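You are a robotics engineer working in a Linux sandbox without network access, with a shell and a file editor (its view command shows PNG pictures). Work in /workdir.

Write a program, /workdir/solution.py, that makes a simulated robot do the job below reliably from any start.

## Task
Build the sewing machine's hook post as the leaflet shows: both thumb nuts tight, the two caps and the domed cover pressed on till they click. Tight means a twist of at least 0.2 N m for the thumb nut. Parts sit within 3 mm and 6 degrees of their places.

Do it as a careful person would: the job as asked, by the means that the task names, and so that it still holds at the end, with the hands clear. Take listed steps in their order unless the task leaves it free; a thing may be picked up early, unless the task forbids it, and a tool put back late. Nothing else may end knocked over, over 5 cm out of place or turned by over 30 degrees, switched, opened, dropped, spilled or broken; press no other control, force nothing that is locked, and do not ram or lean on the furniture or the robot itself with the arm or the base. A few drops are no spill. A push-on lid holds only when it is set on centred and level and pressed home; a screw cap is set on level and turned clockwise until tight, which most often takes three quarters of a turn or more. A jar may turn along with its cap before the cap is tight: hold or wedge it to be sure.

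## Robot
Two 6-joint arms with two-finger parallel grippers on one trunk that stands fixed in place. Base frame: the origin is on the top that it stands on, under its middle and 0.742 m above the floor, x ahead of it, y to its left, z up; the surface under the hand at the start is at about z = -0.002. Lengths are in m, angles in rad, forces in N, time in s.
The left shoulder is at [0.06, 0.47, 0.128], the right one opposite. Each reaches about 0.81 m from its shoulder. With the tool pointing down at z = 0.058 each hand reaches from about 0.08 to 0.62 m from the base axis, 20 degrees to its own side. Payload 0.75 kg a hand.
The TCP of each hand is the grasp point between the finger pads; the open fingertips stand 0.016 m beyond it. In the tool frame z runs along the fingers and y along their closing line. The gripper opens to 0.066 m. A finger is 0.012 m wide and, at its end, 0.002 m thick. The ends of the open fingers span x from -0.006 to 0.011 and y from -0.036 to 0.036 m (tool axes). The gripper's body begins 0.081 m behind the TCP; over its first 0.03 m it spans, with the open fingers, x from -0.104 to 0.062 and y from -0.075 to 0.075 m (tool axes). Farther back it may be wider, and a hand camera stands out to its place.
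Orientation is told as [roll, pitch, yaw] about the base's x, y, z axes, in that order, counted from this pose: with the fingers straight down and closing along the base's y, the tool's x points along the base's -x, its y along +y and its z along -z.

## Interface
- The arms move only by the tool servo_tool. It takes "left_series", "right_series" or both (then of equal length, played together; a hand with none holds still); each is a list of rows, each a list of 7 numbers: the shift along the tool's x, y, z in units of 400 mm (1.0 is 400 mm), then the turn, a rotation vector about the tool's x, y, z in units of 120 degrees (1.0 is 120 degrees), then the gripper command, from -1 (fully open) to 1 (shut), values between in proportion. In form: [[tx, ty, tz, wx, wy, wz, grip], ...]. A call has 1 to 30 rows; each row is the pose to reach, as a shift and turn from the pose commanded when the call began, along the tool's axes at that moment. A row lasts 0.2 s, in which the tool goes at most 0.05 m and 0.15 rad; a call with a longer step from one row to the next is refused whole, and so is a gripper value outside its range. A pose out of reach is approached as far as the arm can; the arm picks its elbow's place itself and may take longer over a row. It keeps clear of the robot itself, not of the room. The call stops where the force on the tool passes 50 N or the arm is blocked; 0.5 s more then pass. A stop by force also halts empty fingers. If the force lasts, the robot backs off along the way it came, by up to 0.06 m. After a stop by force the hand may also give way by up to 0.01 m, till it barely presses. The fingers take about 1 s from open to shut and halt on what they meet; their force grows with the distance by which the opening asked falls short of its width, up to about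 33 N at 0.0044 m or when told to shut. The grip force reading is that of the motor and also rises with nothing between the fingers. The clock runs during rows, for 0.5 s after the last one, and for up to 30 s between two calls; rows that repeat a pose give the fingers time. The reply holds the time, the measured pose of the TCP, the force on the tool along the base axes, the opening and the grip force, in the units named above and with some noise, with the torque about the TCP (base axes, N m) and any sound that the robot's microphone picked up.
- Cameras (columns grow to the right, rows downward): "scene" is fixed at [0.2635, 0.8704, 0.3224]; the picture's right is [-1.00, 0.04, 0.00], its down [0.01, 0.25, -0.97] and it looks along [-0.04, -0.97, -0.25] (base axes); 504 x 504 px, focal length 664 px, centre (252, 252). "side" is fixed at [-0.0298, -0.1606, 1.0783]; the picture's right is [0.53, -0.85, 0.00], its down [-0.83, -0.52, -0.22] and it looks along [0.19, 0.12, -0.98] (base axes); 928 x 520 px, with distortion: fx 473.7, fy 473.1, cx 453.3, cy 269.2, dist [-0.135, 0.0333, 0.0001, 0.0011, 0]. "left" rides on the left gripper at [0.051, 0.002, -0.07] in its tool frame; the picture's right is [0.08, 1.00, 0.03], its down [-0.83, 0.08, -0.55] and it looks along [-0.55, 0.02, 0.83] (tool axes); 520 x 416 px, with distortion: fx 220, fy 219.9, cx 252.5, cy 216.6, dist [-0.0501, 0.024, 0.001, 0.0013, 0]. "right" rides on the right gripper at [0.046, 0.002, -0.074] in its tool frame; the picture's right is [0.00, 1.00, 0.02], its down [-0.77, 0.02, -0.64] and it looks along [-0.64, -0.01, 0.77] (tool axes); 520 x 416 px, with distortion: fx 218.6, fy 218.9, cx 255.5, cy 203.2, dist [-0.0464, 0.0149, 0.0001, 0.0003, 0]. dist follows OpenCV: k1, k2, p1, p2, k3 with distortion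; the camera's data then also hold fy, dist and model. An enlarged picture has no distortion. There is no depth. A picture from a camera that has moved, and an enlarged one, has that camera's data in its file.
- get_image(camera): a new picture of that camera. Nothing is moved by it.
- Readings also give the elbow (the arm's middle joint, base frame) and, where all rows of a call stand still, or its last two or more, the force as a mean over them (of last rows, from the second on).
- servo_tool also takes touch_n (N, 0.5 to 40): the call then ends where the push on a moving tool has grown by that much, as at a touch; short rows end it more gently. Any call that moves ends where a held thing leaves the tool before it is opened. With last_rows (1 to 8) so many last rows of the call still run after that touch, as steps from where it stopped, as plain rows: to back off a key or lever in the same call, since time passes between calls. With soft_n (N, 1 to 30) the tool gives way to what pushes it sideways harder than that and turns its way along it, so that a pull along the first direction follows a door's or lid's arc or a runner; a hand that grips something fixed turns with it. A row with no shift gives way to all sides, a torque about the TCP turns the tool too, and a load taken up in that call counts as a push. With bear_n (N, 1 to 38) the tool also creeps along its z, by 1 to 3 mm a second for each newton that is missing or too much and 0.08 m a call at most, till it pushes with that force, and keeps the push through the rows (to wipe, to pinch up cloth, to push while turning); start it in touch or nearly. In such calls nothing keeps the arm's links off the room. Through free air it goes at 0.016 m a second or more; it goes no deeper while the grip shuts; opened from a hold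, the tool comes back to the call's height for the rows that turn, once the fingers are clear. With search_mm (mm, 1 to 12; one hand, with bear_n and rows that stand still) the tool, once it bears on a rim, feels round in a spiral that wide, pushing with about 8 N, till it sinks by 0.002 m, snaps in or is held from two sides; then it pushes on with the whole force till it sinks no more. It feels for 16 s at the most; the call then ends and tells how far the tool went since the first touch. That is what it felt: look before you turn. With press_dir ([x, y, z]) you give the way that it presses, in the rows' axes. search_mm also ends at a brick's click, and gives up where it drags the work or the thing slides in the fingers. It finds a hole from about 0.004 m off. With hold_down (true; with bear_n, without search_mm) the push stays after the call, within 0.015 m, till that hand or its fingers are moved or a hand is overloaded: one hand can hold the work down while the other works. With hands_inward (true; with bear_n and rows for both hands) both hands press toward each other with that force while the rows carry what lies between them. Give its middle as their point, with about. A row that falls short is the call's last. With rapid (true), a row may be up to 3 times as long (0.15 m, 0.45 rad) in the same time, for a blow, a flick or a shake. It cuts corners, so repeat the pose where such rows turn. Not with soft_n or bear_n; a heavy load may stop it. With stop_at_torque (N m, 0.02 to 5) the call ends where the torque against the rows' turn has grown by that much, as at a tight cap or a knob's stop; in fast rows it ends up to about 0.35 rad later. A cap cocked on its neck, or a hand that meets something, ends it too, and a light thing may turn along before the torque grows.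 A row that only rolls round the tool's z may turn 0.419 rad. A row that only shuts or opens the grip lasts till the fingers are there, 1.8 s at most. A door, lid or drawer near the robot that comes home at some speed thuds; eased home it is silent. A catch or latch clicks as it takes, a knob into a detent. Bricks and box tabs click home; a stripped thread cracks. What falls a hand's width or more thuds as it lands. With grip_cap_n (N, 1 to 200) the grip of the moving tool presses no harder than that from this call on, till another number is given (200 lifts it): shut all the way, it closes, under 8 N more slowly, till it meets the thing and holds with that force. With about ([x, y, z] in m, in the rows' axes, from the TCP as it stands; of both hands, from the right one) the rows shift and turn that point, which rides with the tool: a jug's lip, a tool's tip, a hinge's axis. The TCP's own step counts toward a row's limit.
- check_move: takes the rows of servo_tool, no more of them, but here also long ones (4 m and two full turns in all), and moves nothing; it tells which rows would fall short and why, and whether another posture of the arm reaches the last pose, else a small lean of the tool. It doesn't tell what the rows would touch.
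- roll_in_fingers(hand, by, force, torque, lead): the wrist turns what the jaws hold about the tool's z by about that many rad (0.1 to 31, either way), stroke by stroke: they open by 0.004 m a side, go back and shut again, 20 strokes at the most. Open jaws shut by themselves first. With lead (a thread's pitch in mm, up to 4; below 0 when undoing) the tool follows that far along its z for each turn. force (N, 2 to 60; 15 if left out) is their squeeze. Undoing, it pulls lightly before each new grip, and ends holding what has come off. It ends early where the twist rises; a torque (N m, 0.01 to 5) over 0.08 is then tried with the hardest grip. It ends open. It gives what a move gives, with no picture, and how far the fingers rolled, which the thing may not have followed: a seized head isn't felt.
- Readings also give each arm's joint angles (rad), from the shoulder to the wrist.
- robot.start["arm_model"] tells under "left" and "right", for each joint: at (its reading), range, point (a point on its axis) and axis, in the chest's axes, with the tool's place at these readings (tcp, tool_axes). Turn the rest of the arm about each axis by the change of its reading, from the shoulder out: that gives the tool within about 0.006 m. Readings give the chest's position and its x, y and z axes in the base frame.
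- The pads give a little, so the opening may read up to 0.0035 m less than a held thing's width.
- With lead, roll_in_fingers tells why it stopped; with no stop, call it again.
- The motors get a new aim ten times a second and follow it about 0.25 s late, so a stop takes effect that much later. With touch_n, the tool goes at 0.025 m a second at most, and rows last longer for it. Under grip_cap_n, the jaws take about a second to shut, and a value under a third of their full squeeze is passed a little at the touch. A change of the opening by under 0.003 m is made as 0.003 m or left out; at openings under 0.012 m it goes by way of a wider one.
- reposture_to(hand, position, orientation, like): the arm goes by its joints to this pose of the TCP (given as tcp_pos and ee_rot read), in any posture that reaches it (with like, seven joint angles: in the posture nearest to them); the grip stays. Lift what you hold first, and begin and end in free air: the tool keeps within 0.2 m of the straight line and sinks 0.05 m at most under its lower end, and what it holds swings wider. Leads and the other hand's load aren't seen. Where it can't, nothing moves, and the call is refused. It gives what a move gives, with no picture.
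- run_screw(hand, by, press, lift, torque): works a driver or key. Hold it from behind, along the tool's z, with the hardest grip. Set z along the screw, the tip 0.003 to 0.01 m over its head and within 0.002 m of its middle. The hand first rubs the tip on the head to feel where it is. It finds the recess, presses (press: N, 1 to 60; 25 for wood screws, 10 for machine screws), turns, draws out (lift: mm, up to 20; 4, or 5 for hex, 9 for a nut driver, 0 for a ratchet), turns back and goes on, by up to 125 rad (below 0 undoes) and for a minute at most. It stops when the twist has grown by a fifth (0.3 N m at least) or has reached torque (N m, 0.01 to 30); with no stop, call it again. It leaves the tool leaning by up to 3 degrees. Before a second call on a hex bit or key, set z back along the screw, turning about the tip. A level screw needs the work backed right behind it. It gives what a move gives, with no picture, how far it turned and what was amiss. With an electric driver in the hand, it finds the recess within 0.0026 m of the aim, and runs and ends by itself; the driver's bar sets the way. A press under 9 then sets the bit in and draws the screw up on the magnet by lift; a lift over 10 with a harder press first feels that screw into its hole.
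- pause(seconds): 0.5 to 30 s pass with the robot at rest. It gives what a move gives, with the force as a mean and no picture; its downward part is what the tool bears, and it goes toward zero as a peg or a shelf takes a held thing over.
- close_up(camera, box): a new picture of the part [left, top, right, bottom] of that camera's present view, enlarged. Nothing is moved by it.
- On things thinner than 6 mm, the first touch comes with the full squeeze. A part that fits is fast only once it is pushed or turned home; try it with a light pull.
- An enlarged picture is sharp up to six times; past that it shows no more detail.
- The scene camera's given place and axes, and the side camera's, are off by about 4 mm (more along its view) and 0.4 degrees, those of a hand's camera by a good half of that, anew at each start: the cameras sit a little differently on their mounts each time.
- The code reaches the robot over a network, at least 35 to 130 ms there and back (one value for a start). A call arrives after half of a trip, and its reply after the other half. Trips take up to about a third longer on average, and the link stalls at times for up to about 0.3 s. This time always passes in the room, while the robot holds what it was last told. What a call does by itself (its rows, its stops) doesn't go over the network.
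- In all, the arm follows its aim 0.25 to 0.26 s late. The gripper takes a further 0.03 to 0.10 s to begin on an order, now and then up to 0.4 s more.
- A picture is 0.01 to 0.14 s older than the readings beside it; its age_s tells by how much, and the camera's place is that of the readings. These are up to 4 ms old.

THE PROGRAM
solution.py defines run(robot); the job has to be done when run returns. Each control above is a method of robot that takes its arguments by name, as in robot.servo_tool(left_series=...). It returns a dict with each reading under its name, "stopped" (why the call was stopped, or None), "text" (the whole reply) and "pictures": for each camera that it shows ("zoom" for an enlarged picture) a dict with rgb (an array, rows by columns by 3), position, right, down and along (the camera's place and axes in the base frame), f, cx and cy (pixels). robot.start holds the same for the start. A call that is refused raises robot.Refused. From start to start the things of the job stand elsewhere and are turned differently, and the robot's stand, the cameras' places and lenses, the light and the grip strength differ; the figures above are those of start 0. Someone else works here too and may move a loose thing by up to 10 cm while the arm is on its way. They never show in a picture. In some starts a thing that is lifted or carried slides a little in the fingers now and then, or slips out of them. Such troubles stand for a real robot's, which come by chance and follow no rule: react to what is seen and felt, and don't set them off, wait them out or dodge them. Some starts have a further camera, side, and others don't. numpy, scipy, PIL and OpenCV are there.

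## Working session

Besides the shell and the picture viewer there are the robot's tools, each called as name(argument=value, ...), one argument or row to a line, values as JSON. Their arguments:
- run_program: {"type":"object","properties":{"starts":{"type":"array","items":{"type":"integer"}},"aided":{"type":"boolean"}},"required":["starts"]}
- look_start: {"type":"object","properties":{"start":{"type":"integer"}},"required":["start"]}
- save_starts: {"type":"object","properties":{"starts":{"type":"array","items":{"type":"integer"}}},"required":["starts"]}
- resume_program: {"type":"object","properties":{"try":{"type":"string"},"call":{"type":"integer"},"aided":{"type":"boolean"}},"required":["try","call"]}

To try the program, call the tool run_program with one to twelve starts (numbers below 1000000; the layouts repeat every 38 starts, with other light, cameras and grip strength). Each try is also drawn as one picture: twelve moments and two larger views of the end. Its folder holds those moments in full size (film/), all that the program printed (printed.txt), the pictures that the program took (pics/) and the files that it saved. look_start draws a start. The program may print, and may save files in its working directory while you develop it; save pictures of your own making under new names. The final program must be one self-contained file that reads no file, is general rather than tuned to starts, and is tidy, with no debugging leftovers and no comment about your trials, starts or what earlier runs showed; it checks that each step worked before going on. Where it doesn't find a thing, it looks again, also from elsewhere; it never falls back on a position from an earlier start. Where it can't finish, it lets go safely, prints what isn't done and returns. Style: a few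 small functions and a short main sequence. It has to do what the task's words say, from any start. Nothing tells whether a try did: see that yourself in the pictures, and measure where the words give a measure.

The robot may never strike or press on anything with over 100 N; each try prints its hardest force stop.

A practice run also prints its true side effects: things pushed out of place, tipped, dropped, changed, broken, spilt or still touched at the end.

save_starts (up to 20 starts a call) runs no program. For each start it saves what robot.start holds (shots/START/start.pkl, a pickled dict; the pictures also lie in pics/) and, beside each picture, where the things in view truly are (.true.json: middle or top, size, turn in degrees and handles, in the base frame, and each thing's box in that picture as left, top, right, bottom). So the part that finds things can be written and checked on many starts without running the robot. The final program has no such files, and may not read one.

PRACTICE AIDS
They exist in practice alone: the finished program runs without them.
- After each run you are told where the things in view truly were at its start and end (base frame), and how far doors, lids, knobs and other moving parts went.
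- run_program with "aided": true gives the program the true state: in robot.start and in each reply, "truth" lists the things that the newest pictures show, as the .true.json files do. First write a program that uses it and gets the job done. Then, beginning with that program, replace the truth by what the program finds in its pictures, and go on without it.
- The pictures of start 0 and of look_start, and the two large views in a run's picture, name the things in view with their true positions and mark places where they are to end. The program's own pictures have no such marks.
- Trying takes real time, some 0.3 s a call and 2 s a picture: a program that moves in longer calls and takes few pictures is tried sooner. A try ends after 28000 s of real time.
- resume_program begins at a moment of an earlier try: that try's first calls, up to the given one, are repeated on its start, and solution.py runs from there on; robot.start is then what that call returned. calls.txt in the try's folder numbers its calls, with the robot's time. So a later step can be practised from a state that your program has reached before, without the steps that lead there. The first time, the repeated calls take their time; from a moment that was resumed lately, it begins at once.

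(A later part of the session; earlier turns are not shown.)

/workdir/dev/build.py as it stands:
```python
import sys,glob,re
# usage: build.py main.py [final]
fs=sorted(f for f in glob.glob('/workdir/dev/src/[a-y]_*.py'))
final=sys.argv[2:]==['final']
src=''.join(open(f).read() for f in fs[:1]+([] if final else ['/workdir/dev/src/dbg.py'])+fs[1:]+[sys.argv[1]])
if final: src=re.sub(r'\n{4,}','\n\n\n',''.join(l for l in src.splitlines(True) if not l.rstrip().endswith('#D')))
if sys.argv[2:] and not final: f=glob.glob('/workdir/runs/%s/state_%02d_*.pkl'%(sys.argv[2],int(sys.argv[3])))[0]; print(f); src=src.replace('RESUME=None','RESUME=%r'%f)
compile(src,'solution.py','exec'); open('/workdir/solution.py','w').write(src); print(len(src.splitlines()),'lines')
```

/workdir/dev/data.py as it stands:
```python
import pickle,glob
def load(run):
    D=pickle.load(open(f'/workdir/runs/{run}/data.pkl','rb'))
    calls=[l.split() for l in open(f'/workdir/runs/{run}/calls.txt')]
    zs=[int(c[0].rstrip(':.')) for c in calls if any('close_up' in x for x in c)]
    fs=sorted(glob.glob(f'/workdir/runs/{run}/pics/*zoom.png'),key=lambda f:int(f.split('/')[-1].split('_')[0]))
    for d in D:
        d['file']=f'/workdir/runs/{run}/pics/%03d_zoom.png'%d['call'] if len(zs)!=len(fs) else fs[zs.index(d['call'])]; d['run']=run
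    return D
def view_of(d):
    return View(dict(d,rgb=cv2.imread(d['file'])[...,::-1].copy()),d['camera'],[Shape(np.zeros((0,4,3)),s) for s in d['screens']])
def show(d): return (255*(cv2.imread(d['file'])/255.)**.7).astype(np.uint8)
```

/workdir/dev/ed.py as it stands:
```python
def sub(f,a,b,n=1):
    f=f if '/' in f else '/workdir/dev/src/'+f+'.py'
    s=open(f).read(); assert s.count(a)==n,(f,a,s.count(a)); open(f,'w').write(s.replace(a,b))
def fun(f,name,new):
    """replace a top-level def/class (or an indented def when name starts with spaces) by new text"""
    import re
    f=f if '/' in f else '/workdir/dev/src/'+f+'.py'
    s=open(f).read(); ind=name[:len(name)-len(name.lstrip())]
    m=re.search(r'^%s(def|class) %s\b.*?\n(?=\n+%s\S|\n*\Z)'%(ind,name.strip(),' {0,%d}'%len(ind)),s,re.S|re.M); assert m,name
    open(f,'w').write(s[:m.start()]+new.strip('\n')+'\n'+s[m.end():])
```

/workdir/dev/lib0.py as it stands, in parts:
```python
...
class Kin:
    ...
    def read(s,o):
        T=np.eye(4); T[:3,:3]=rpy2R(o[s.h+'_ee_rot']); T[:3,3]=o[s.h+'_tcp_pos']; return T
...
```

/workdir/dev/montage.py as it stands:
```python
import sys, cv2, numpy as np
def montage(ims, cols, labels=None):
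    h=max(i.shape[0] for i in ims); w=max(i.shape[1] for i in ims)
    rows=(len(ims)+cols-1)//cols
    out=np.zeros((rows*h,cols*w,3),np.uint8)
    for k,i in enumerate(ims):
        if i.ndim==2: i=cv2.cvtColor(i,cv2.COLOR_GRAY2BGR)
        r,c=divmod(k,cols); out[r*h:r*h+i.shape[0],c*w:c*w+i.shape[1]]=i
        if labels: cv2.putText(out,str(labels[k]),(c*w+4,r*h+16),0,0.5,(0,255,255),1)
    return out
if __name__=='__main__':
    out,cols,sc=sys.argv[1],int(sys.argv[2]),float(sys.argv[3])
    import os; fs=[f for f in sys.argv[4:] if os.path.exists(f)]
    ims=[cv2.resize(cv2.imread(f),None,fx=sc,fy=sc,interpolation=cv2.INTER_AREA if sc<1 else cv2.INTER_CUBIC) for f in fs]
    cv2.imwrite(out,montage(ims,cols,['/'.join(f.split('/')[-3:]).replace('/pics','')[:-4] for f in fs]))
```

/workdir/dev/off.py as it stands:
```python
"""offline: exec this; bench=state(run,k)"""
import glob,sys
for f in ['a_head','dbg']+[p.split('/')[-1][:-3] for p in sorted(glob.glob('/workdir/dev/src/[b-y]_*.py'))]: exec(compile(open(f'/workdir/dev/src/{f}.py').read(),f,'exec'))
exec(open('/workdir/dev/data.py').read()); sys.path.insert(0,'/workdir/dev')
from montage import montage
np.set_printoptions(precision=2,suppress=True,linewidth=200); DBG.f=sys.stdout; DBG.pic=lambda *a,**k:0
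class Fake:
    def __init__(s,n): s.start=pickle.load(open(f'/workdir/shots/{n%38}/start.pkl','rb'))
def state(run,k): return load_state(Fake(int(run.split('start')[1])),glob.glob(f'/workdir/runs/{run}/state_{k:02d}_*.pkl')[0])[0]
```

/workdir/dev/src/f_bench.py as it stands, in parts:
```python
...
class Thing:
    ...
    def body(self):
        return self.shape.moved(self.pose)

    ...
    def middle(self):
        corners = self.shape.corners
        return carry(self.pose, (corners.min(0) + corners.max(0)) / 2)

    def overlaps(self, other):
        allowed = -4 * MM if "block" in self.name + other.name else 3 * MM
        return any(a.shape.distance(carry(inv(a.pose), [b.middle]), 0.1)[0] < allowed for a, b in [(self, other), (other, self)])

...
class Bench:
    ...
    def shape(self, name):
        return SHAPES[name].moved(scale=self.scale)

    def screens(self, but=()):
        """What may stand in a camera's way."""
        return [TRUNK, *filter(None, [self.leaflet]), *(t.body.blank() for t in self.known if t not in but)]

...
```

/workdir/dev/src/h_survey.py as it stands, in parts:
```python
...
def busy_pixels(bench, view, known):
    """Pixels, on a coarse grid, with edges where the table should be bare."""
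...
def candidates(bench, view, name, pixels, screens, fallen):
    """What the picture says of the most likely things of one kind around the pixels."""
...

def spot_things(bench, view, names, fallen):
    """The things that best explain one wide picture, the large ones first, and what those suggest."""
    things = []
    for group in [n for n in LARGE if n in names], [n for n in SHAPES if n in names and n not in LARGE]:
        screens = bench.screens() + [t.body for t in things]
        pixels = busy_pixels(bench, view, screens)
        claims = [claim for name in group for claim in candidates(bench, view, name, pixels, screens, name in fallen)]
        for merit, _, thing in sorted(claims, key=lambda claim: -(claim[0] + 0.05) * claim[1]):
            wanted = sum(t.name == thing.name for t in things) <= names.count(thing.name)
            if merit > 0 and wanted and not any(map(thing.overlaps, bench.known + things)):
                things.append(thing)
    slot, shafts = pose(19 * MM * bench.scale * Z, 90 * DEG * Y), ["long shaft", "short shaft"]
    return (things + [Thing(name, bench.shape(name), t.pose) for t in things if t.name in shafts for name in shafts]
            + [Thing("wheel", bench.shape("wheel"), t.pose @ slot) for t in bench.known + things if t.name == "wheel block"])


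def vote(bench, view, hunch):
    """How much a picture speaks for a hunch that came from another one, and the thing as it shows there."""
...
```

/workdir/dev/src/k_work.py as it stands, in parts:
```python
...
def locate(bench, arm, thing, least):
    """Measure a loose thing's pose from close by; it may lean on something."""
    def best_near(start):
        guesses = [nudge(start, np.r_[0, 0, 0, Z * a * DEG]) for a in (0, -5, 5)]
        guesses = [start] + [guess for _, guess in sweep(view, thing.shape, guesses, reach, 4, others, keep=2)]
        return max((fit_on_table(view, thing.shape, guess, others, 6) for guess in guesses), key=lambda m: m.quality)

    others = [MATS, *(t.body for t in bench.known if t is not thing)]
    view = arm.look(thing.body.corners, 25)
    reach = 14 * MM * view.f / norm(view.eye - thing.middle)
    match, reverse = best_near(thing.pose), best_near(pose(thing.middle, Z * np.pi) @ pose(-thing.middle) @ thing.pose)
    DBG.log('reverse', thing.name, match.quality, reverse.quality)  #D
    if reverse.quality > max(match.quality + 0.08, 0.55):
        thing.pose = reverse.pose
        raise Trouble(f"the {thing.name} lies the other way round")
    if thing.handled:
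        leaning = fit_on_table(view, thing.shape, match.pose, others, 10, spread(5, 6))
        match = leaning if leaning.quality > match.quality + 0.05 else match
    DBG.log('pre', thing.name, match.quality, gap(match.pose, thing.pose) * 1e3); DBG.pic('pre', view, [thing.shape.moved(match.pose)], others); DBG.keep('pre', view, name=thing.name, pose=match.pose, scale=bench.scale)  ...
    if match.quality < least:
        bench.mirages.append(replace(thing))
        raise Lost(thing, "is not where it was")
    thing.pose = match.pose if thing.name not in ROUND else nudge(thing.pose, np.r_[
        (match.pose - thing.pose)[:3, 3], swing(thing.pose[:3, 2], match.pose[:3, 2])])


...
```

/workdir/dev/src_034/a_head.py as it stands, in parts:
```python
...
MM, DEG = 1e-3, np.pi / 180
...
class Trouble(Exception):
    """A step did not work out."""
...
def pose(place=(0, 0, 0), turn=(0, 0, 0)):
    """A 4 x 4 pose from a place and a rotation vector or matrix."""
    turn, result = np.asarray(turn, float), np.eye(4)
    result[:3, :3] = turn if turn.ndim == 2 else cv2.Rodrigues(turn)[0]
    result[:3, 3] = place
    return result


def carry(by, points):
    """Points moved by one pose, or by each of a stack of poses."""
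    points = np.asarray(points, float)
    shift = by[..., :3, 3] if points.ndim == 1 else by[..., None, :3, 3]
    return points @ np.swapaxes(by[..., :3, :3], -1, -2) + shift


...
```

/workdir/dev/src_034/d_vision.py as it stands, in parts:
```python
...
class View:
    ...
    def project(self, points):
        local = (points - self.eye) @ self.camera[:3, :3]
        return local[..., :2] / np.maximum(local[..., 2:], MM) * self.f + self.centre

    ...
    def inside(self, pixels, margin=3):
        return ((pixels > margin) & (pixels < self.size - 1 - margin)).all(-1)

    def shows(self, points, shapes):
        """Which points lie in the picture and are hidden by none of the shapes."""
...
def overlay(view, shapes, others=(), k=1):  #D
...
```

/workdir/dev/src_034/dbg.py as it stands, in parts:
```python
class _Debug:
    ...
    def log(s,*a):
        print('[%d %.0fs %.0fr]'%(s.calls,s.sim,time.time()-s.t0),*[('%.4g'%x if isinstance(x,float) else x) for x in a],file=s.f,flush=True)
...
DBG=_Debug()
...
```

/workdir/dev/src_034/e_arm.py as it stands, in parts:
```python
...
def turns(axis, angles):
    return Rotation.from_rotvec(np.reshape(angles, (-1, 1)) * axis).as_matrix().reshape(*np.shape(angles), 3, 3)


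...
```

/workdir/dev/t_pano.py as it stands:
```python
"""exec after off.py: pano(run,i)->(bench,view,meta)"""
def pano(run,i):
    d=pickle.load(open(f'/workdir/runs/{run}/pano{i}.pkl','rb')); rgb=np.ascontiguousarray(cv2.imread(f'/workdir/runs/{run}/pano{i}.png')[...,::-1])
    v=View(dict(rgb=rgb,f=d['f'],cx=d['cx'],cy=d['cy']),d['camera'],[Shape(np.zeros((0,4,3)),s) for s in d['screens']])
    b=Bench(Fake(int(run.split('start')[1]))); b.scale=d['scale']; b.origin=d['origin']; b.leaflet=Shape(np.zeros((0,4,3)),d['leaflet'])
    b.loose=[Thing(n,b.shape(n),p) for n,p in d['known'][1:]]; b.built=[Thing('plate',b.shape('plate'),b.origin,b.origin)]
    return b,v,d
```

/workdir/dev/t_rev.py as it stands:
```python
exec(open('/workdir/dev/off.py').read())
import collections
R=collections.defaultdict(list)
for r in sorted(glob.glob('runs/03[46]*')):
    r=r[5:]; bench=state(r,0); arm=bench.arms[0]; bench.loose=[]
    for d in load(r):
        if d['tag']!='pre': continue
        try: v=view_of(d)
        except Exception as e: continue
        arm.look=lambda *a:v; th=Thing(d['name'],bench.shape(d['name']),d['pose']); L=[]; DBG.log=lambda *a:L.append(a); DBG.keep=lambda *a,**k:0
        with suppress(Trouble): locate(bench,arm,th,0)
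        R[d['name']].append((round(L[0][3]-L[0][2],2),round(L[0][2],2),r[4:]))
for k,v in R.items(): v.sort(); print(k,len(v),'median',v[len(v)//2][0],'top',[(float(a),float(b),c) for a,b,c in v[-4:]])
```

```bash
cd /workdir && python3 dev/montage.py /tmp/m.png 4 0.7 $(ls runs/036_start108/v12[56]?_{pre,load}.jpg | sort | head -4); grep "pano\|SURVEY" runs/036_start108/log.txt | cut -d' ' -f1,4- | tr '\n' ';'; python3 - <<'E'
import pickle,numpy as np,glob
for i in range(1,12):
    d=pickle.load(open(f'/workdir/runs/036_start108/pano{i}.pkl','rb'))
    if not d['names']: break
print([(h[0],(h[1][:3,3]*1e3).round().tolist(),h[1][:3,2].round(2).tolist(),[float(x) for x in h[2]]) for h in d['hunches'] if h[0]=='dome'])
E
```

```text
[57 pano 1 missing 17 ;[68 pano 2 missing 13 ;[80 pano 3 missing 11 ;[94 pano 4 missing 6 ;[106 pano 5 missing 4 ['column', 'bearing', 'hook', 'dome'];[118 pano 6 missing 3 ['bearing', 'hook', 'dome'];[131 pano 7 missing 2 ['hook', 'dome'];[143 pano 8 missing 2 ['hook', 'dome'];[156 pano 9 missing 1 ['dome'];[168 pano 10 missing 1 ['dome'];[182 pano 11 missing 1 ['dome'];[195 pano 12 missing 1 ['dome'];[207 pano 13 missing 1 ['dome'];[219 pano 14 missing 1 ['dome'];[230 pano 15 missing 1 ['dome'];[241 pano 16 missing 1 ['dome'];[255 pano 17 missing 0 [];[255 SURVEY 17 [('bush', 12)];[1485 pano 18 missing 1 ['dome'];[1496 pano 19 missing 0 [];[1496 SURVEY 2 [];[('dome', [304.0, -379.0, 9.0], [-0.95, -0.31, 0.01], [0.0, -0.08, 0.0, 0.0, 0.0, 0.17, -0.08, 0.0, 0.0, -0.0, 0.0]), ('dome', [123.0, -31.0, 11.0], [0.86, 0.51, -0.0], [-0.06, -0.0, 0.15, -0.06, -0.08, -0.08, 0.0, -0.04, 0.0, -0.06, -0.0]), ('dome', [411.0, 147.0, 11.0], [0.2, -0.98, -0.0], [-0.08, 0.0, -0.04, -0.0, -0.08, 0.0, 0.0, 0.01, 0.0, 0.0, 0.0]), ('dome', [261.0, -251.0, 13.0],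 [-0.95, -0.31, 0.03], [-0.0, -0.08, 0.0, 0.0, 0.0, 0.0, 0.0, 0.0, 0.0, -0.08, -0.08])]
```

View /tmp/m.png

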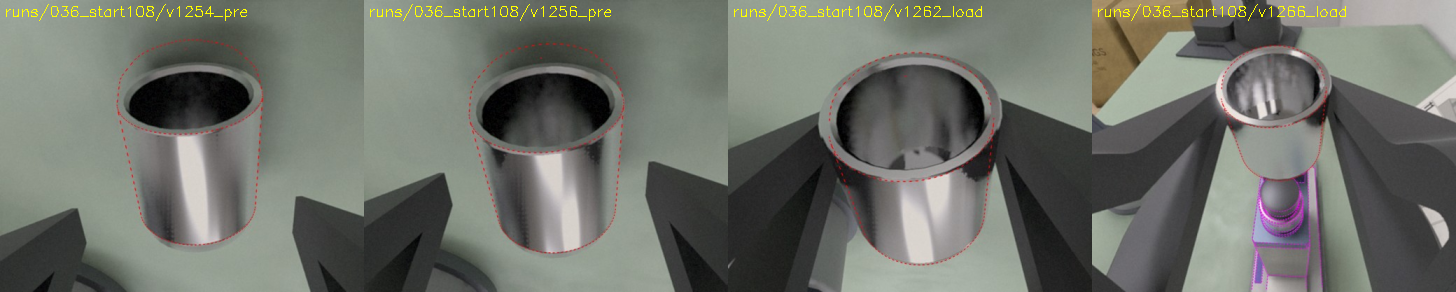

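```bash
cd /workdir && cat > /tmp/d108.py <<'E'
exec(open('/workdir/dev/off.py').read()); exec(open('/workdir/dev/t_pano.py').read())
import os
fs=[]
for i in range(1,18):
    b,v,d=pano('036_start108',i); b.loose=[t for t in b.loose if t.name!='dome']
    R=turns(Z,-148*DEG)@turns(Y,np.pi/2)
    th=Thing('dome',b.shape('dome'),pose(np.array([.138,-.023,b.level+.0208*b.scale])-R[:,2]*.026,R))
    px=v.project(th.middle)
    if not v.inside(px): continue
    m,seen=vote(b,v,th); sc=b.screens()
    print(i,'shows %.2f'%v.shows(th.body.edges[::5,0]+8*MM*Z,sc).mean(),'merit %.2f'%m,'q %.2f'%getattr(seen,'q',0),np.round(getattr(seen,'tint',0),2),(seen.middle*1e3).round(),'busy',(norm(busy_pixels(b,v,sc)-px,axis=1)<50).sum(),[t.name for t in b.known if t.overlaps(th)])
    x,y=px.astype(int); im=np.pad(overlay(v,[seen.body]),((90,90),(90,90),(0,0)))[y:y+180,x:x+180]; cv2.imwrite(f'/tmp/{i}.png',im); fs.append(f'/tmp/{i}.png')
os.system('python3 dev/montage.py /tmp/m.png 8 1 '+' '.join(fs))
print([((h[1][:3,3]*1e3).round().tolist(),h[1][:3,2].round(2).tolist(),[float(x) for x in h[2]]) for h in d['hunches'] if h[0]=='dome' and h[1][0,3]<.2])
E
python3 /tmp/d108.py
```

```text
1 shows 1.00 merit -0.08 q 0.30 [-0.25  0.02] [148. -25.  11.] busy 33 []
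2 shows 0.00 merit -0.00 q 0.00 [0.08 0.01] [142. -16.  11.] busy 0 []
3 shows 0.51 merit 0.00 q 0.75 [-0.34 -0.  ] [132. -22.  11.] busy 24 []
4 shows 0.49 merit -0.00 q 0.55 [-1.74 -0.05] [130. -24.  10.] busy 22 []
5 shows 0.92 merit 0.13 q 0.63 [-0.12 -0.03] [136. -23.  12.] busy 23 []
6 shows 1.00 merit 0.20 q 0.70 [-0.1  -0.03] [138. -14.  10.] busy 28 []
8 shows 0.60 merit 0.00 q 0.81 [-0.14 -0.03] [134. -24.  11.] busy 22 []
10 shows 0.26 merit -0.00 q 0.81 [-1.2  -0.03] [136. -19.  11.] busy 5 []
11 shows 0.18 merit -0.00 q 0.00 [-1.42 -0.08] [127. -26.  11.] busy 0 []
14 shows 1.00 merit 0.05 q 0.55 [-0.15 -0.02] [136. -22.   9.] busy 31 []
15 shows 1.00 merit 0.23 q 0.73 [-0.11 -0.03] [134. -23.  12.] busy 33 []
16 shows 0.63 merit -0.08 q 0.29 [-0.4  0.1] [146. -28.  12.] busy 26 []
17 shows 1.00 merit 0.16 q 0.66 [-0.12 -0.02] [136. -21.  11.] busy 35 []
[([123.0, -31.0, 11.0], [0.86, 0.51, -0.0], [-0.06, -0.0, 0.15, -0.06, -0.08, -0.08, 0.0, -0.04, 0.0, -0.06, -0.0, 0.0, 0.0, -0.01, -0.07, -0.08, -0.0]), ([129.0, -2.0, 10.0], [0.52, -0.85, 0.02], [-0.08, -0.0, -0.0, -0.0, 0.0, -0.08, 0.0, -0.08, 0.0, 0.0, -0.0, 0.0, 0.0, -0.08, 0.18, -0.08, -0.04])]
```

```bash
cd /workdir && cat > /tmp/d108b.py <<'E'
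exec(open('/workdir/dev/off.py').read()); exec(open('/workdir/dev/t_pano.py').read())
for i in 5,6,15,17:
    b,v,d=pano('036_start108',i); b.loose=[t for t in b.loose if t.name!='dome']; sc=b.screens(); px=busy_pixels(b,v,sc)
    C=list(candidates(b,v,'dome',px,sc,i>9))
    print(i,len(px),[(k,round(float(m),2),(t.middle[:2]*1e3).round().tolist(),t.pose[:3,2].round(1).tolist()) for k,(m,l,t) in enumerate(C) if norm(t.middle[:2]-[.136,-.022])<.03])
    print('   spot',[(t.name,(t.middle[:2]*1e3).round().tolist(),t.pose[:3,2].round(1).tolist()) for t in spot_things(b,v,['dome'],['dome']*(i>9)) if t.name=='dome'])
E
python3 /tmp/d108b.py
```

```text
5 221 []
   spot []
6 271 []
   spot [('dome', [279.0, -387.0], [-1.0, -0.3, 0.0])]
15 333 [(12, 0.15, [142.0, -24.0], [0.5, -0.9, 0.0]), (13, 0.14, [145.0, -16.0], [0.9, 0.5, -0.0])]
   spot [('dome', [142.0, -24.0], [0.5, -0.9, 0.0])]
17 406 [(8, 0.15, [146.0, -14.0], [0.9, 0.5, -0.0]), (9, 0.15, [146.0, -14.0], [0.9, 0.5, -0.0]), (15, 0.04, [148.0, -36.0], [0.6, -0.8, 0.0])]
   spot [('dome', [146.0, -14.0], [0.9, 0.5, -0.0])]
```

View /tmp/m.png

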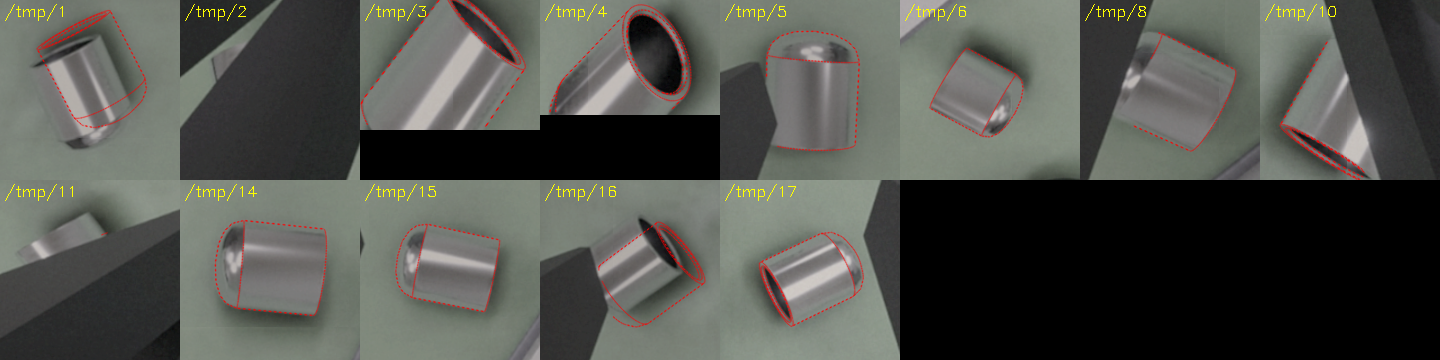

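```bash
cd /workdir && python3 - <<'E'
exec(open('dev/ed.py').read())
sub('k_work','''    match, reverse = best_near(thing.pose), best_near(pose(thing.middle, Z * np.pi) @ pose(-thing.middle) @ thing.pose)
    DBG.log('reverse', thing.name, match.quality, reverse.quality)  #D
    if reverse.quality > max(match.quality + 0.08, 0.55):
        thing.pose = reverse.pose
        raise Trouble(f"the {thing.name} lies the other way round")
''','''    match = best_near(thing.pose)
    for other in (best_near(turned.pose) for turned in lookalikes(thing)):
        DBG.log('reverse', thing.name, match.quality, other.quality)  #D
        if other.quality > max(match.quality + 0.08, 0.55):
            thing.pose = other.pose
            raise Trouble(f"the {thing.name} lies another way round")
''')
sub('h_survey','''def spot_things(''','''def lookalikes(thing):
    """The other ways round that the dome may lie, its outline being nearly square."""
    pivot, quarters = carry(thing.pose, 20 * MM * Z), (1, 2, 3) if thing.name == "dome" else ()
    return [replace(thing, pose=pose(pivot, Z * k * np.pi / 2) @ pose(-pivot) @ thing.pose) for k in quarters]


def spot_things(''')
sub('h_survey','''    return (things + [Thing(name, bench.shape(name), t.pose) for t in things if t.name in shafts for name in shafts]
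''','''    return (things + [turned for t in things for turned in lookalikes(t)]
            + [Thing(name, bench.shape(name), t.pose) for t in things if t.name in shafts for name in shafts]
''')
E
sed -i "s/if d\['tag'\]!='pre': continue/if d['tag']!='pre' or d['name']!='dome': continue/; s/round(L\[0\]\[3\]-L\[0\]\[2\],2)/round(max(l[3] for l in L if l[0]=='reverse')-L[0][2],2)/" dev/t_rev.py; timeout 570 python3 dev/t_rev.py; cat dev/t_sur.py | head -30
```

```text
dome 39 median -0.35 top [(-0.09, 0.75, 'start35'), (0.1, 0.32, 'start108'), (0.21, 0.5, 'start108'), (0.21, 0.53, 'start108')]
# replay the stored panos of a run through survey()
__name__='x'; exec(open('/workdir/dev/t_det2.py').read()); exec(open('/workdir/dev/m_main.py').read())
for run in sys.argv[1:]:
    n=int(run.split('start')[1]); b=state(run,0); T=[(TRUE_NAMES[t['name']],np.array(t['centre'])) for t in truth(n) if t['name'] in TRUE_NAMES]
    first=DBG.calls; P=[d for d in panos(run) if d['call']<=first]; it=iter(P); b.leaflet=None; t0=time.time(); H={}
    def overview(*a): return view_of(next(it))
    def pano(bench,v,i,names,h): H.update(h); print(len(names),end=' ')
    DBG.pano=pano
    b.loose=[Thing(t.name,t.shape,b.origin,astray=True) for t in b.loose]
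    try: survey(b)
    except StopIteration: pass
    err=lambda t:min([norm(c-t.middle) for n,c in T if n==t.name],default=0)
    print(run,'of',len(P),'%.0fs'%(time.time()-t0),'missing',[t.name for t in b.loose if t.astray],'wrong',[(t.name,round(err(t)*1e3)) for t in b.loose if not t.astray and err(t)>.016])
    for h,v in H.items():
        m=np.array([x[0] for x in v])
        if err(h)>.025 and m.sum()>.08 or err(h)<.016 and m.sum()<.25: print('   ','FALSE' if err(h)>.025 else 'true',h.name,m,flush=True)
```

```bash
cd /workdir; python3 dev/build.py dev/m_main.py
```

```text
1831 lines
```

run_program(
  starts=[84,86,88,89,95,96,97,99,102,103],
  aided=true,
)

```text
start 84: the program ran to its end; ended at 1972 s after 1131 calls; force stops 0; side effects: none; picture: runs/037_start84/film.png
truly, at the start (base frame, m): flanged bush middle [0.103, 0.344, 0.012], turned -138.0 degrees; short feed shaft middle [0.394, -0.469, 0.077], turned -104.0 degrees; flanged bush middle [0.348, -0.032, 0.012], turned -117.0 degrees; long hook shaft middle [0.386, -0.384, 0.087], turned -154.0 degrees; post column middle [0.359, 0.23, 0.059], turned 109.0 degrees; head plate middle [0.119, -0.231, 0.014], turned 2.0 degrees; ball bearing middle [0.274, -0.411, 0.002], turned -133.0 degrees; rotary hook middle [0.336, -0.114, 0.012], turned -105.0 degrees; green bobbin middle [0.126, -0.059, 0.004], turned 32.0 degrees; feed wheel middle [0.259, 0.134, 0.018], turned 97.0 degrees; thumb nut middle [0.178, -0.305, 0.011], turned -16.0 degrees; thumb nut middle [0.076, 0.202, 0.011], turned 86.0 degrees; bobbin cap middle [0.199, -0.086, 0.003], turned -94.0 degrees; needle plate cap middle [0.296, -0.367, 0.006], turned -8.0 degrees; domed cover middle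 [0.276, -0.279, 0.02], turned 64.0 degrees; slotted block middle [0.261, 0.135, 0.005], turned -82.0 degrees
truly, at the end (base frame, m): post column middle [0.27, -0.068, 0.089], turned 91.0 degrees; head plate middle [0.269, -0.067, 0.16], turned -89.0 degrees; feed wheel middle [0.269, -0.044, 0.178], turned -89.0 degrees; thumb nut middle [0.272, -0.155, 0.05], turned 34.0 degrees; thumb nut middle [0.267, 0.02, 0.05], turned 120.0 degrees; needle plate cap middle [0.269, -0.044, 0.184], turned 91.0 degrees; domed cover middle [0.27, -0.088, 0.189], turned -58.0 degrees; shaft block middle [0.39, -0.426, 0.014], turned 96.0 degrees; slotted block middle [0.259, 0.141, 0.005], turned -83.0 degrees
the bush is not where it was
the nut has slipped out of the fingers

start 86: the program ran to its end; ended at 2178 s after 1279 calls; force stops 0; side effects: none; picture: runs/037_start86/film.png
truly, at the start (base frame, m): flanged bush middle [0.232, 0.108, 0.009], turned -165.0 degrees; short feed shaft middle [0.447, 0.243, 0.07], turned -102.0 degrees; flanged bush middle [0.167, 0.146, 0.009], turned 135.0 degrees; long hook shaft middle [0.472, 0.32, 0.08], turned -96.0 degrees; post column middle [0.461, -0.315, 0.054], turned 152.0 degrees; head plate middle [0.134, -0.083, 0.011], turned -104.0 degrees; ball bearing middle [0.413, 0.029, -0.001], turned -87.0 degrees; rotary hook middle [0.074, -0.127, 0.009], turned 124.0 degrees; green bobbin middle [0.319, -0.199, 0.001], turned -140.0 degrees; feed wheel middle [0.445, 0.141, 0.015], turned -72.0 degrees; thumb nut middle [0.469, -0.023, 0.008], turned 40.0 degrees; thumb nut middle [0.218, 0.254, 0.008], turned 32.0 degrees; bobbin cap middle [0.16, -0.297, 0.0], turned -166.0 degrees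; needle plate cap middle [0.099, 0.246, 0.003], turned -96.0 degrees; domed cover middle [0.231, -0.242, 0.017], turned -28.0 degrees; slotted block middle [0.447, 0.141, 0.003], turned -68.0 degrees
truly, at the end (base frame, m): flanged bush middle [0.333, 0.026, 0.02], turned -123.0 degrees; post column middle [0.333, 0.008, 0.082], turned -89.0 degrees; head plate middle [0.333, 0.008, 0.149], turned -89.0 degrees; feed wheel middle [0.332, 0.031, 0.166], turned -89.0 degrees; thumb nut middle [0.335, -0.075, 0.045], turned 169.0 degrees; thumb nut middle [0.331, 0.09, 0.045], turned 161.0 degrees; needle plate cap middle [0.333, 0.031, 0.171], turned -89.0 degrees; domed cover middle [0.334, -0.011, 0.176], turned -90.0 degrees; shaft block middle [0.454, 0.284, 0.011], turned -109.0 degrees
the bush is not where it was

start 88: the program ran to its end; ended at 1958 s after 1125 calls; force stops 1, the hardest at 50 N; side effects: none; picture: runs/037_start88/film.png
truly, at the start (base frame, m): flanged bush middle [0.232, 0.214, 0.006], turned 2.0 degrees; short feed shaft middle [0.456, 0.188, 0.071], turned -26.0 degrees; flanged bush middle [0.41, -0.044, 0.006], turned -167.0 degrees; long hook shaft middle [0.471, 0.272, 0.081], turned 87.0 degrees; post column middle [0.376, -0.201, 0.053], turned 59.0 degrees; head plate middle [0.139, 0.053, 0.008], turned -62.0 degrees; ball bearing middle [0.175, -0.193, -0.005], turned 77.0 degrees; rotary hook middle [0.451, 0.117, 0.006], turned -80.0 degrees; green bobbin middle [0.193, -0.036, -0.002], turned -17.0 degrees; feed wheel middle [0.34, 0.279, 0.012], turned -79.0 degrees; thumb nut middle [0.247, 0.161, 0.005], turned -119.0 degrees; thumb nut middle [0.256, 0.315, 0.005], turned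 -50.0 degrees; bobbin cap middle [0.067, -0.281, -0.003], turned 90.0 degrees; needle plate cap middle [0.079, 0.273, -0.001], turned 88.0 degrees; domed cover middle [0.195, -0.308, 0.014], turned -64.0 degrees; leaflet middle [0.603, 0.008, 0.119], turned -93.0 degrees
truly, at the end (base frame, m): post column middle [0.335, 0.041, 0.083], turned 84.0 degrees; head plate middle [0.336, 0.042, 0.154], turned -96.0 degrees; ball bearing middle [0.333, 0.021, 0.159], turned 146.0 degrees; green bobbin middle [0.333, 0.021, 0.18], turned 31.0 degrees; feed wheel middle [0.338, 0.065, 0.172], turned -96.0 degrees; thumb nut middle [0.326, -0.046, 0.044], turned -127.0 degrees; thumb nut middle [0.345, 0.128, 0.043], turned 65.0 degrees; bobbin cap middle [0.333, 0.021, 0.191], turned -177.0 degrees; needle plate cap middle [0.338, 0.065, 0.178], turned -96.0 degrees; domed cover middle [0.333, 0.021, 0.183], turned -67.0 degrees; slotted block middle [0.338, 0.283, -0.001], turned -79.0 degrees; shaft block middle [0.456, 0.234, 0.008], turned -100.0 degrees
the head plate is not where it was

start 89: the program ran to its end; ended at 2822 s after 1670 calls; force stops 0; side effects: none; picture: runs/037_start89/film.png
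truly, at the start (base frame, m): flanged bush middle [0.418, 0.436, 0.008], turned 38.0 degrees; short feed shaft middle [0.512, -0.333, 0.07], turned -53.0 degrees; flanged bush middle [0.092, 0.08, 0.008], turned 21.0 degrees; long hook shaft middle [0.432, -0.311, 0.079], turned -98.0 degrees; post column middle [0.348, 0.304, 0.053], turned -92.0 degrees; head plate middle [0.222, 0.286, 0.009], turned 105.0 degrees; ball bearing middle [0.169, -0.179, -0.003], turned -73.0 degrees; rotary hook middle [0.244, -0.15, 0.008], turned -139.0 degrees; green bobbin middle [0.102, -0.256, -0.001], turned 13.0 degrees; feed wheel middle [0.376, -0.128, 0.013], turned 18.0 degrees; thumb nut middle [0.334, 0.035, 0.007], turned -23.0 degrees; thumb nut middle [0.412, 0.361, 0.007], turned 58.0 degrees; bobbin cap middle [0.193, 0.141, -0.002], turned -20.0 degrees; needle plate cap middle [0.196, -0.264, 0.001], turned -106.0 degrees; domed cover middle [0.018, -0.255, 0.015], turned 58.0 degrees; slotted block middle [0.376, -0.13, 0.001], turned -162.0 degrees
truly, at the end (base frame, m): post column middle [0.272, 0.069, 0.082], turned -86.0 degrees; head plate middle [0.271, 0.069, 0.15], turned -86.0 degrees; feed wheel middle [0.269, 0.091, 0.168], turned 94.0 degrees; thumb nut middle [0.277, -0.016, 0.044], turned 74.0 degrees; thumb nut middle [0.266, 0.152, 0.044], turned -30.0 degrees; bobbin cap middle [0.272, 0.049, 0.186], turned 124.0 degrees; needle plate cap middle [0.27, 0.092, 0.173], turned 94.0 degrees; domed cover middle [0.273, 0.05, 0.178], turned -71.0 degrees; shaft block middle [0.469, -0.322, 0.009], turned 164.0 degrees
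the short shaft is not in its place
the short shaft has slipped out of the fingers
the bobbin cap is not where it was

start 95: the program ran to its end; ended at 2255 s after 1348 calls; force stops 0; side effects: none; picture: runs/037_start95/film.png
truly, at the start (base frame, m): flanged bush middle [0.441, 0.029, 0.013], turned 57.0 degrees; short feed shaft middle [0.403, -0.42, 0.076], turned -27.0 degrees; flanged bush middle [0.228, 0.304, 0.013], turned 92.0 degrees; long hook shaft middle [0.479, -0.454, 0.086], turned 147.0 degrees; post column middle [0.431, 0.223, 0.059], turned 100.0 degrees; head plate middle [0.196, -0.399, 0.015], turned -95.0 degrees; ball bearing middle [0.19, 0.05, 0.003], turned -51.0 degrees; rotary hook middle [0.068, 0.183, 0.013], turned 50.0 degrees; green bobbin middle [0.18, -0.096, 0.005], turned 175.0 degrees; feed wheel middle [0.362, 0.189, 0.019], turned 105.0 degrees; thumb nut middle [0.253, 0.131, 0.012], turned 0.0 degrees; thumb nut middle [0.291, 0.313, 0.012], turned -164.0 degrees; bobbin cap middle [0.299, 0.442, 0.004], turned -137.0 degrees; needle plate cap middle [0.348, -0.304, 0.007], turned 34.0 degrees; domed cover middle [0.38, -0.22, 0.021], turned 82.0 degrees; slotted block middle [0.364, 0.189, 0.007], turned -77.0 degrees
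truly, at the end (base frame, m): post column middle [0.323, -0.021, 0.088], turned 81.0 degrees; head plate middle [0.323, -0.021, 0.158], turned -100.0 degrees; rotary hook middle [0.32, -0.041, 0.18], turned 141.0 degrees; green bobbin middle [0.319, -0.041, 0.183], turned -120.0 degrees; feed wheel middle [0.327, 0.002, 0.176], turned -100.0 degrees; thumb nut middle [0.308, -0.105, 0.05], turned 9.0 degrees; thumb nut middle [0.337, 0.063, 0.05], turned -153.0 degrees; needle plate cap middle [0.327, 0.002, 0.181], turned 80.0 degrees; domed cover middle [0.32, -0.04, 0.186], turned -86.0 degrees; shaft block middle [0.437, -0.438, 0.015], turned -23.0 degrees; slotted block middle [0.362, 0.192, 0.007], turned -76.0 degrees
the head plate has slipped out of the fingers
the bobbin seems to lie where no hand can take it

start 96: the program ran to its end; ended at 1920 s after 1079 calls; force stops 0; side effects: none; picture: runs/037_start96/film.png
truly, at the start (base frame, m): flanged bush middle [0.211, -0.226, 0.007], turned -10.0 degrees; short feed shaft middle [0.413, 0.286, 0.064], turned -38.0 degrees; flanged bush middle [0.252, 0.141, 0.007], turned 111.0 degrees; long hook shaft middle [0.412, 0.211, 0.073], turned 98.0 degrees; post column middle [0.423, -0.195, 0.048], turned 86.0 degrees; head plate middle [0.13, -0.325, 0.008], turned 7.0 degrees; ball bearing middle [0.275, -0.261, -0.002], turned -52.0 degrees; rotary hook middle [0.334, 0.363, 0.007], turned -19.0 degrees; green bobbin middle [0.147, 0.235, 0.0], turned -35.0 degrees; feed wheel middle [0.185, -0.067, 0.012], turned 35.0 degrees; thumb nut middle [0.172, 0.065, 0.006], turned 18.0 degrees; thumb nut middle [0.07, 0.106, 0.006], turned -111.0 degrees; bobbin cap middle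 [0.271, -0.56, -0.001], turned -69.0 degrees; needle plate cap middle [0.192, -0.391, 0.001], turned -139.0 degrees; domed cover middle [0.419, -0.015, 0.014], turned -59.0 degrees; shaft block middle [0.412, 0.249, 0.008], turned -91.0 degrees
truly, at the end (base frame, m): short feed shaft middle [0.306, -0.029, 0.071], turned -139.0 degrees; long hook shaft middle [0.305, -0.064, 0.079], turned 134.0 degrees; post column middle [0.305, -0.047, 0.075], turned 89.0 degrees; head plate middle [0.306, -0.046, 0.137], turned -91.0 degrees; rotary hook middle [0.305, -0.064, 0.158], turned 0.0 degrees; feed wheel middle [0.307, -0.026, 0.153], turned -91.0 degrees; thumb nut middle [0.304, -0.124, 0.04], turned 76.0 degrees; thumb nut middle [0.307, 0.031, 0.04], turned -20.0 degrees; needle plate cap middle [0.306, -0.026, 0.158], turned 88.0 degrees; domed cover middle [0.305, -0.064, 0.163], turned -92.0 degrees; shaft block middle [0.408, 0.25, 0.008], turned -91.0 degrees

start 97: the program ran to its end; ended at 2092 s after 1197 calls; force stops 0; side effects: none; picture: runs/037_start97/film.png
truly, at the start (base frame, m): flanged bush middle [0.143, -0.056, 0.01], turned 1.0 degrees; short feed shaft middle [0.328, 0.196, 0.071], turned 33.0 degrees; flanged bush middle [0.341, 0.279, 0.01], turned 41.0 degrees; long hook shaft middle [0.37, 0.126, 0.081], turned 127.0 degrees; post column middle [0.471, -0.371, 0.055], turned -152.0 degrees; head plate middle [0.032, -0.226, 0.011], turned -144.0 degrees; ball bearing middle [0.329, -0.171, -0.001], turned -76.0 degrees; rotary hook middle [0.594, -0.271, 0.01], turned 119.0 degrees; green bobbin middle [0.221, -0.225, 0.001], turned 67.0 degrees; feed wheel middle [0.193, 0.015, 0.015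], turned -45.0 degrees; thumb nut middle [0.115, 0.212, 0.009], turned 169.0 degrees; thumb nut middle [0.422, -0.086, 0.009], turned -12.0 degrees; bobbin cap middle [0.169, -0.238, 0.0], turned -19.0 degrees; needle plate cap middle [0.003, 0.335, 0.003], turned 34.0 degrees; domed cover middle [0.173, 0.127, 0.017], turned 99.0 degrees; shaft block middle [0.349, 0.161, 0.011], turned -59.0 degrees
truly, at the end (base frame, m): post column middle [0.297, -0.016, 0.083], turned -82.0 degrees; head plate middle [0.298, -0.015, 0.151], turned -83.0 degrees; feed wheel middle [0.294, 0.007, 0.168], turned -83.0 degrees; thumb nut middle [0.286, 0.067, 0.045], turned -83.0 degrees; thumb nut middle [0.308, -0.099, 0.045], turned -74.0 degrees; needle plate cap middle [0.295, 0.007, 0.174], turned -82.0 degrees; domed cover middle [0.3, -0.035, 0.179], turned -80.0 degrees; shaft block middle [0.348, 0.163, 0.011], turned -59.0 degrees
the head plate has slipped out of the fingers

start 99: the program ran to its end; ended at 2293 s after 1300 calls; force stops 1, the hardest at 54 N; side effects: none; picture: runs/037_start99/film.png
truly, at the start (base frame, m): flanged bush middle [0.337, -0.131, 0.006], turned 123.0 degrees; short feed shaft middle [0.246, -0.35, 0.064], turned 73.0 degrees; flanged bush middle [0.172, 0.153, 0.006], turned -62.0 degrees; long hook shaft middle [0.309, -0.307, 0.073], turned 136.0 degrees; post column middle [0.359, 0.264, 0.048], turned 79.0 degrees; head plate middle [0.053, -0.278, 0.007], turned -117.0 degrees; ball bearing middle [0.222, -0.511, -0.004], turned -36.0 degrees; rotary hook middle [0.257, 0.29, 0.006], turned -78.0 degrees; green bobbin middle [-0.022, -0.285, -0.002], turned -133.0 degrees; feed wheel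 middle [0.343, 0.065, 0.011], turned 65.0 degrees; thumb nut middle [0.182, -0.038, 0.005], turned -53.0 degrees; thumb nut middle [0.181, 0.021, 0.005], turned -17.0 degrees; bobbin cap middle [0.09, -0.028, -0.003], turned 16.0 degrees; needle plate cap middle [0.262, 0.439, 0.0], turned 132.0 degrees; domed cover middle [0.196, -0.181, 0.013], turned 95.0 degrees; shaft block middle [0.277, -0.328, 0.007], turned -146.0 degrees
truly, at the end (base frame, m): post column middle [0.244, -0.002, 0.075], turned 82.0 degrees; head plate middle [0.244, -0.002, 0.139], turned -98.0 degrees; rotary hook middle [0.241, -0.021, 0.159], turned -17.0 degrees; feed wheel middle [0.246, 0.019, 0.155], turned 82.0 degrees; thumb nut middle [0.232, -0.08, 0.039], turned -45.0 degrees; thumb nut middle [0.255, 0.076, 0.039], turned 156.0 degrees; needle plate cap middle [0.247, 0.019, 0.16], turned -98.0 degrees; domed cover middle [0.241, -0.02, 0.165], turned -54.0 degrees; shaft block middle [0.268, -0.333, 0.007], turned -146.0 degrees
the short shaft has slipped out of the fingers

start 102: the program ran to its end; ended at 2180 s after 1234 calls; force stops 1, the hardest at 50 N; side effects: none; picture: runs/037_start102/film.png
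truly, at the start (base frame, m): flanged bush middle [0.366, -0.144, 0.011], turned 2.0 degrees; short feed shaft middle [0.479, -0.167, 0.071], turned -82.0 degrees; flanged bush middle [0.417, 0.027, 0.011], turned -126.0 degrees; long hook shaft middle [0.477, -0.246, 0.08], turned 53.0 degrees; post column middle [0.456, 0.306, 0.055], turned 106.0 degrees; head plate middle [0.274, 0.176, 0.013], turned -94.0 degrees; ball bearing middle [0.224, -0.104, 0.002], turned -75.0 degrees; rotary hook middle [0.294, -0.002, 0.011], turned 89.0 degrees; green bobbin middle [0.454, -0.073, 0.004], turned -72.0 degrees; feed wheel middle [0.201, -0.395, 0.017], turned -112.0 degrees; thumb nut middle [0.447, 0.467, 0.011], turned -178.0 degrees; thumb nut middle [0.469, 0.144, 0.011], turned -85.0 degrees; bobbin cap middle [0.265, -0.216, 0.003], turned -7.0 degrees; needle plate cap middle [0.338, 0.32, 0.005], turned 104.0 degrees; domed cover middle [0.1, -0.188, 0.019], turned -120.0 degrees; slotted block middle [0.203, -0.396, 0.005], turned -110.0 degrees
truly, at the end (base frame, m): flanged bush middle [0.357, 0.088, 0.021], turned -19.0 degrees; flanged bush middle [0.356, 0.051, 0.021], turned -174.0 degrees; post column middle [0.356, 0.069, 0.082], turned 88.0 degrees; head plate middle [0.357, 0.069, 0.147], turned -92.0 degrees; green bobbin middle [0.356, 0.05, 0.171], turned -98.0 degrees; feed wheel middle [0.359, 0.09, 0.164], turned 88.0 degrees; thumb nut middle [0.359, 0.15, 0.046], turned -27.0 degrees; thumb nut middle [0.354, -0.011, 0.046], turned -7.0 degrees; needle plate cap middle [0.358, 0.091, 0.169], turned 88.0 degrees; domed cover middle [0.356, 0.05, 0.174], turned -108.0 degrees; slotted block middle [0.202, -0.396, 0.005], turned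 -110.0 degrees; shaft block middle [0.471, -0.209, 0.013], turned -92.0 degrees
the fingers missed the bush
the bush is not where it was

start 103: the program ran to its end; ended at 2040 s after 1170 calls; force stops 1, the hardest at 50 N; side effects: none; picture: runs/037_start103/film.png
truly, at the start (base frame, m): flanged bush middle [0.446, 0.379, 0.009], turned -36.0 degrees; short feed shaft middle [0.443, 0.151, 0.071], turned -135.0 degrees; flanged bush middle [0.203, 0.096, 0.009], turned -132.0 degrees; long hook shaft middle [0.462, 0.231, 0.081], turned 38.0 degrees; post column middle [0.307, -0.363, 0.055], turned 50.0 degrees; head plate middle [0.184, -0.177, 0.011], turned -134.0 degrees; ball bearing middle [0.137, -0.039, -0.001], turned 70.0 degrees; rotary hook middle [0.327, -0.118, 0.009], turned -60.0 degrees; green bobbin middle [0.109, -0.314, 0.001], turned -53.0 degrees; feed wheel middle [0.357, 0.195, 0.015], turned 73.0 degrees; thumb nut middle [0.286, 0.353, 0.008], turned 62.0 degrees; thumb nut middle [0.397, 0.325, 0.008], turned -114.0 degrees; bobbin cap middle [0.264, 0.231, 0.0], turned -86.0 degrees; needle plate cap middle [0.363, -0.165, 0.003], turned 84.0 degrees; domed cover middle [0.182, -0.289, 0.017], turned -152.0 degrees; slotted block middle [0.358, 0.194, 0.003], turned -107.0 degrees
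truly, at the end (base frame, m): flanged bush middle [0.294, 0.02, 0.02], turned -160.0 degrees; short feed shaft middle [0.294, 0.02, 0.079], turned -171.0 degrees; post column middle [0.289, 0.002, 0.083], turned 76.0 degrees; head plate middle [0.289, 0.002, 0.151], turned -104.0 degrees; feed wheel middle [0.295, 0.023, 0.169], turned 75.0 degrees; thumb nut middle [0.309, 0.082, 0.045], turned 33.0 degrees; thumb nut middle [0.268, -0.081, 0.045], turned -5.0 degrees; bobbin cap middle [0.284, -0.017, 0.187], turned 175.0 degrees; needle plate cap middle [0.294, 0.024, 0.174], turned 75.0 degrees; domed cover middle [0.284, -0.017, 0.179], turned -89.0 degrees; slotted block middle [0.355, 0.197, 0.003], turned -106.0 degrees; shaft block middle [0.451, 0.192, 0.011], turned -104.0 degrees
```

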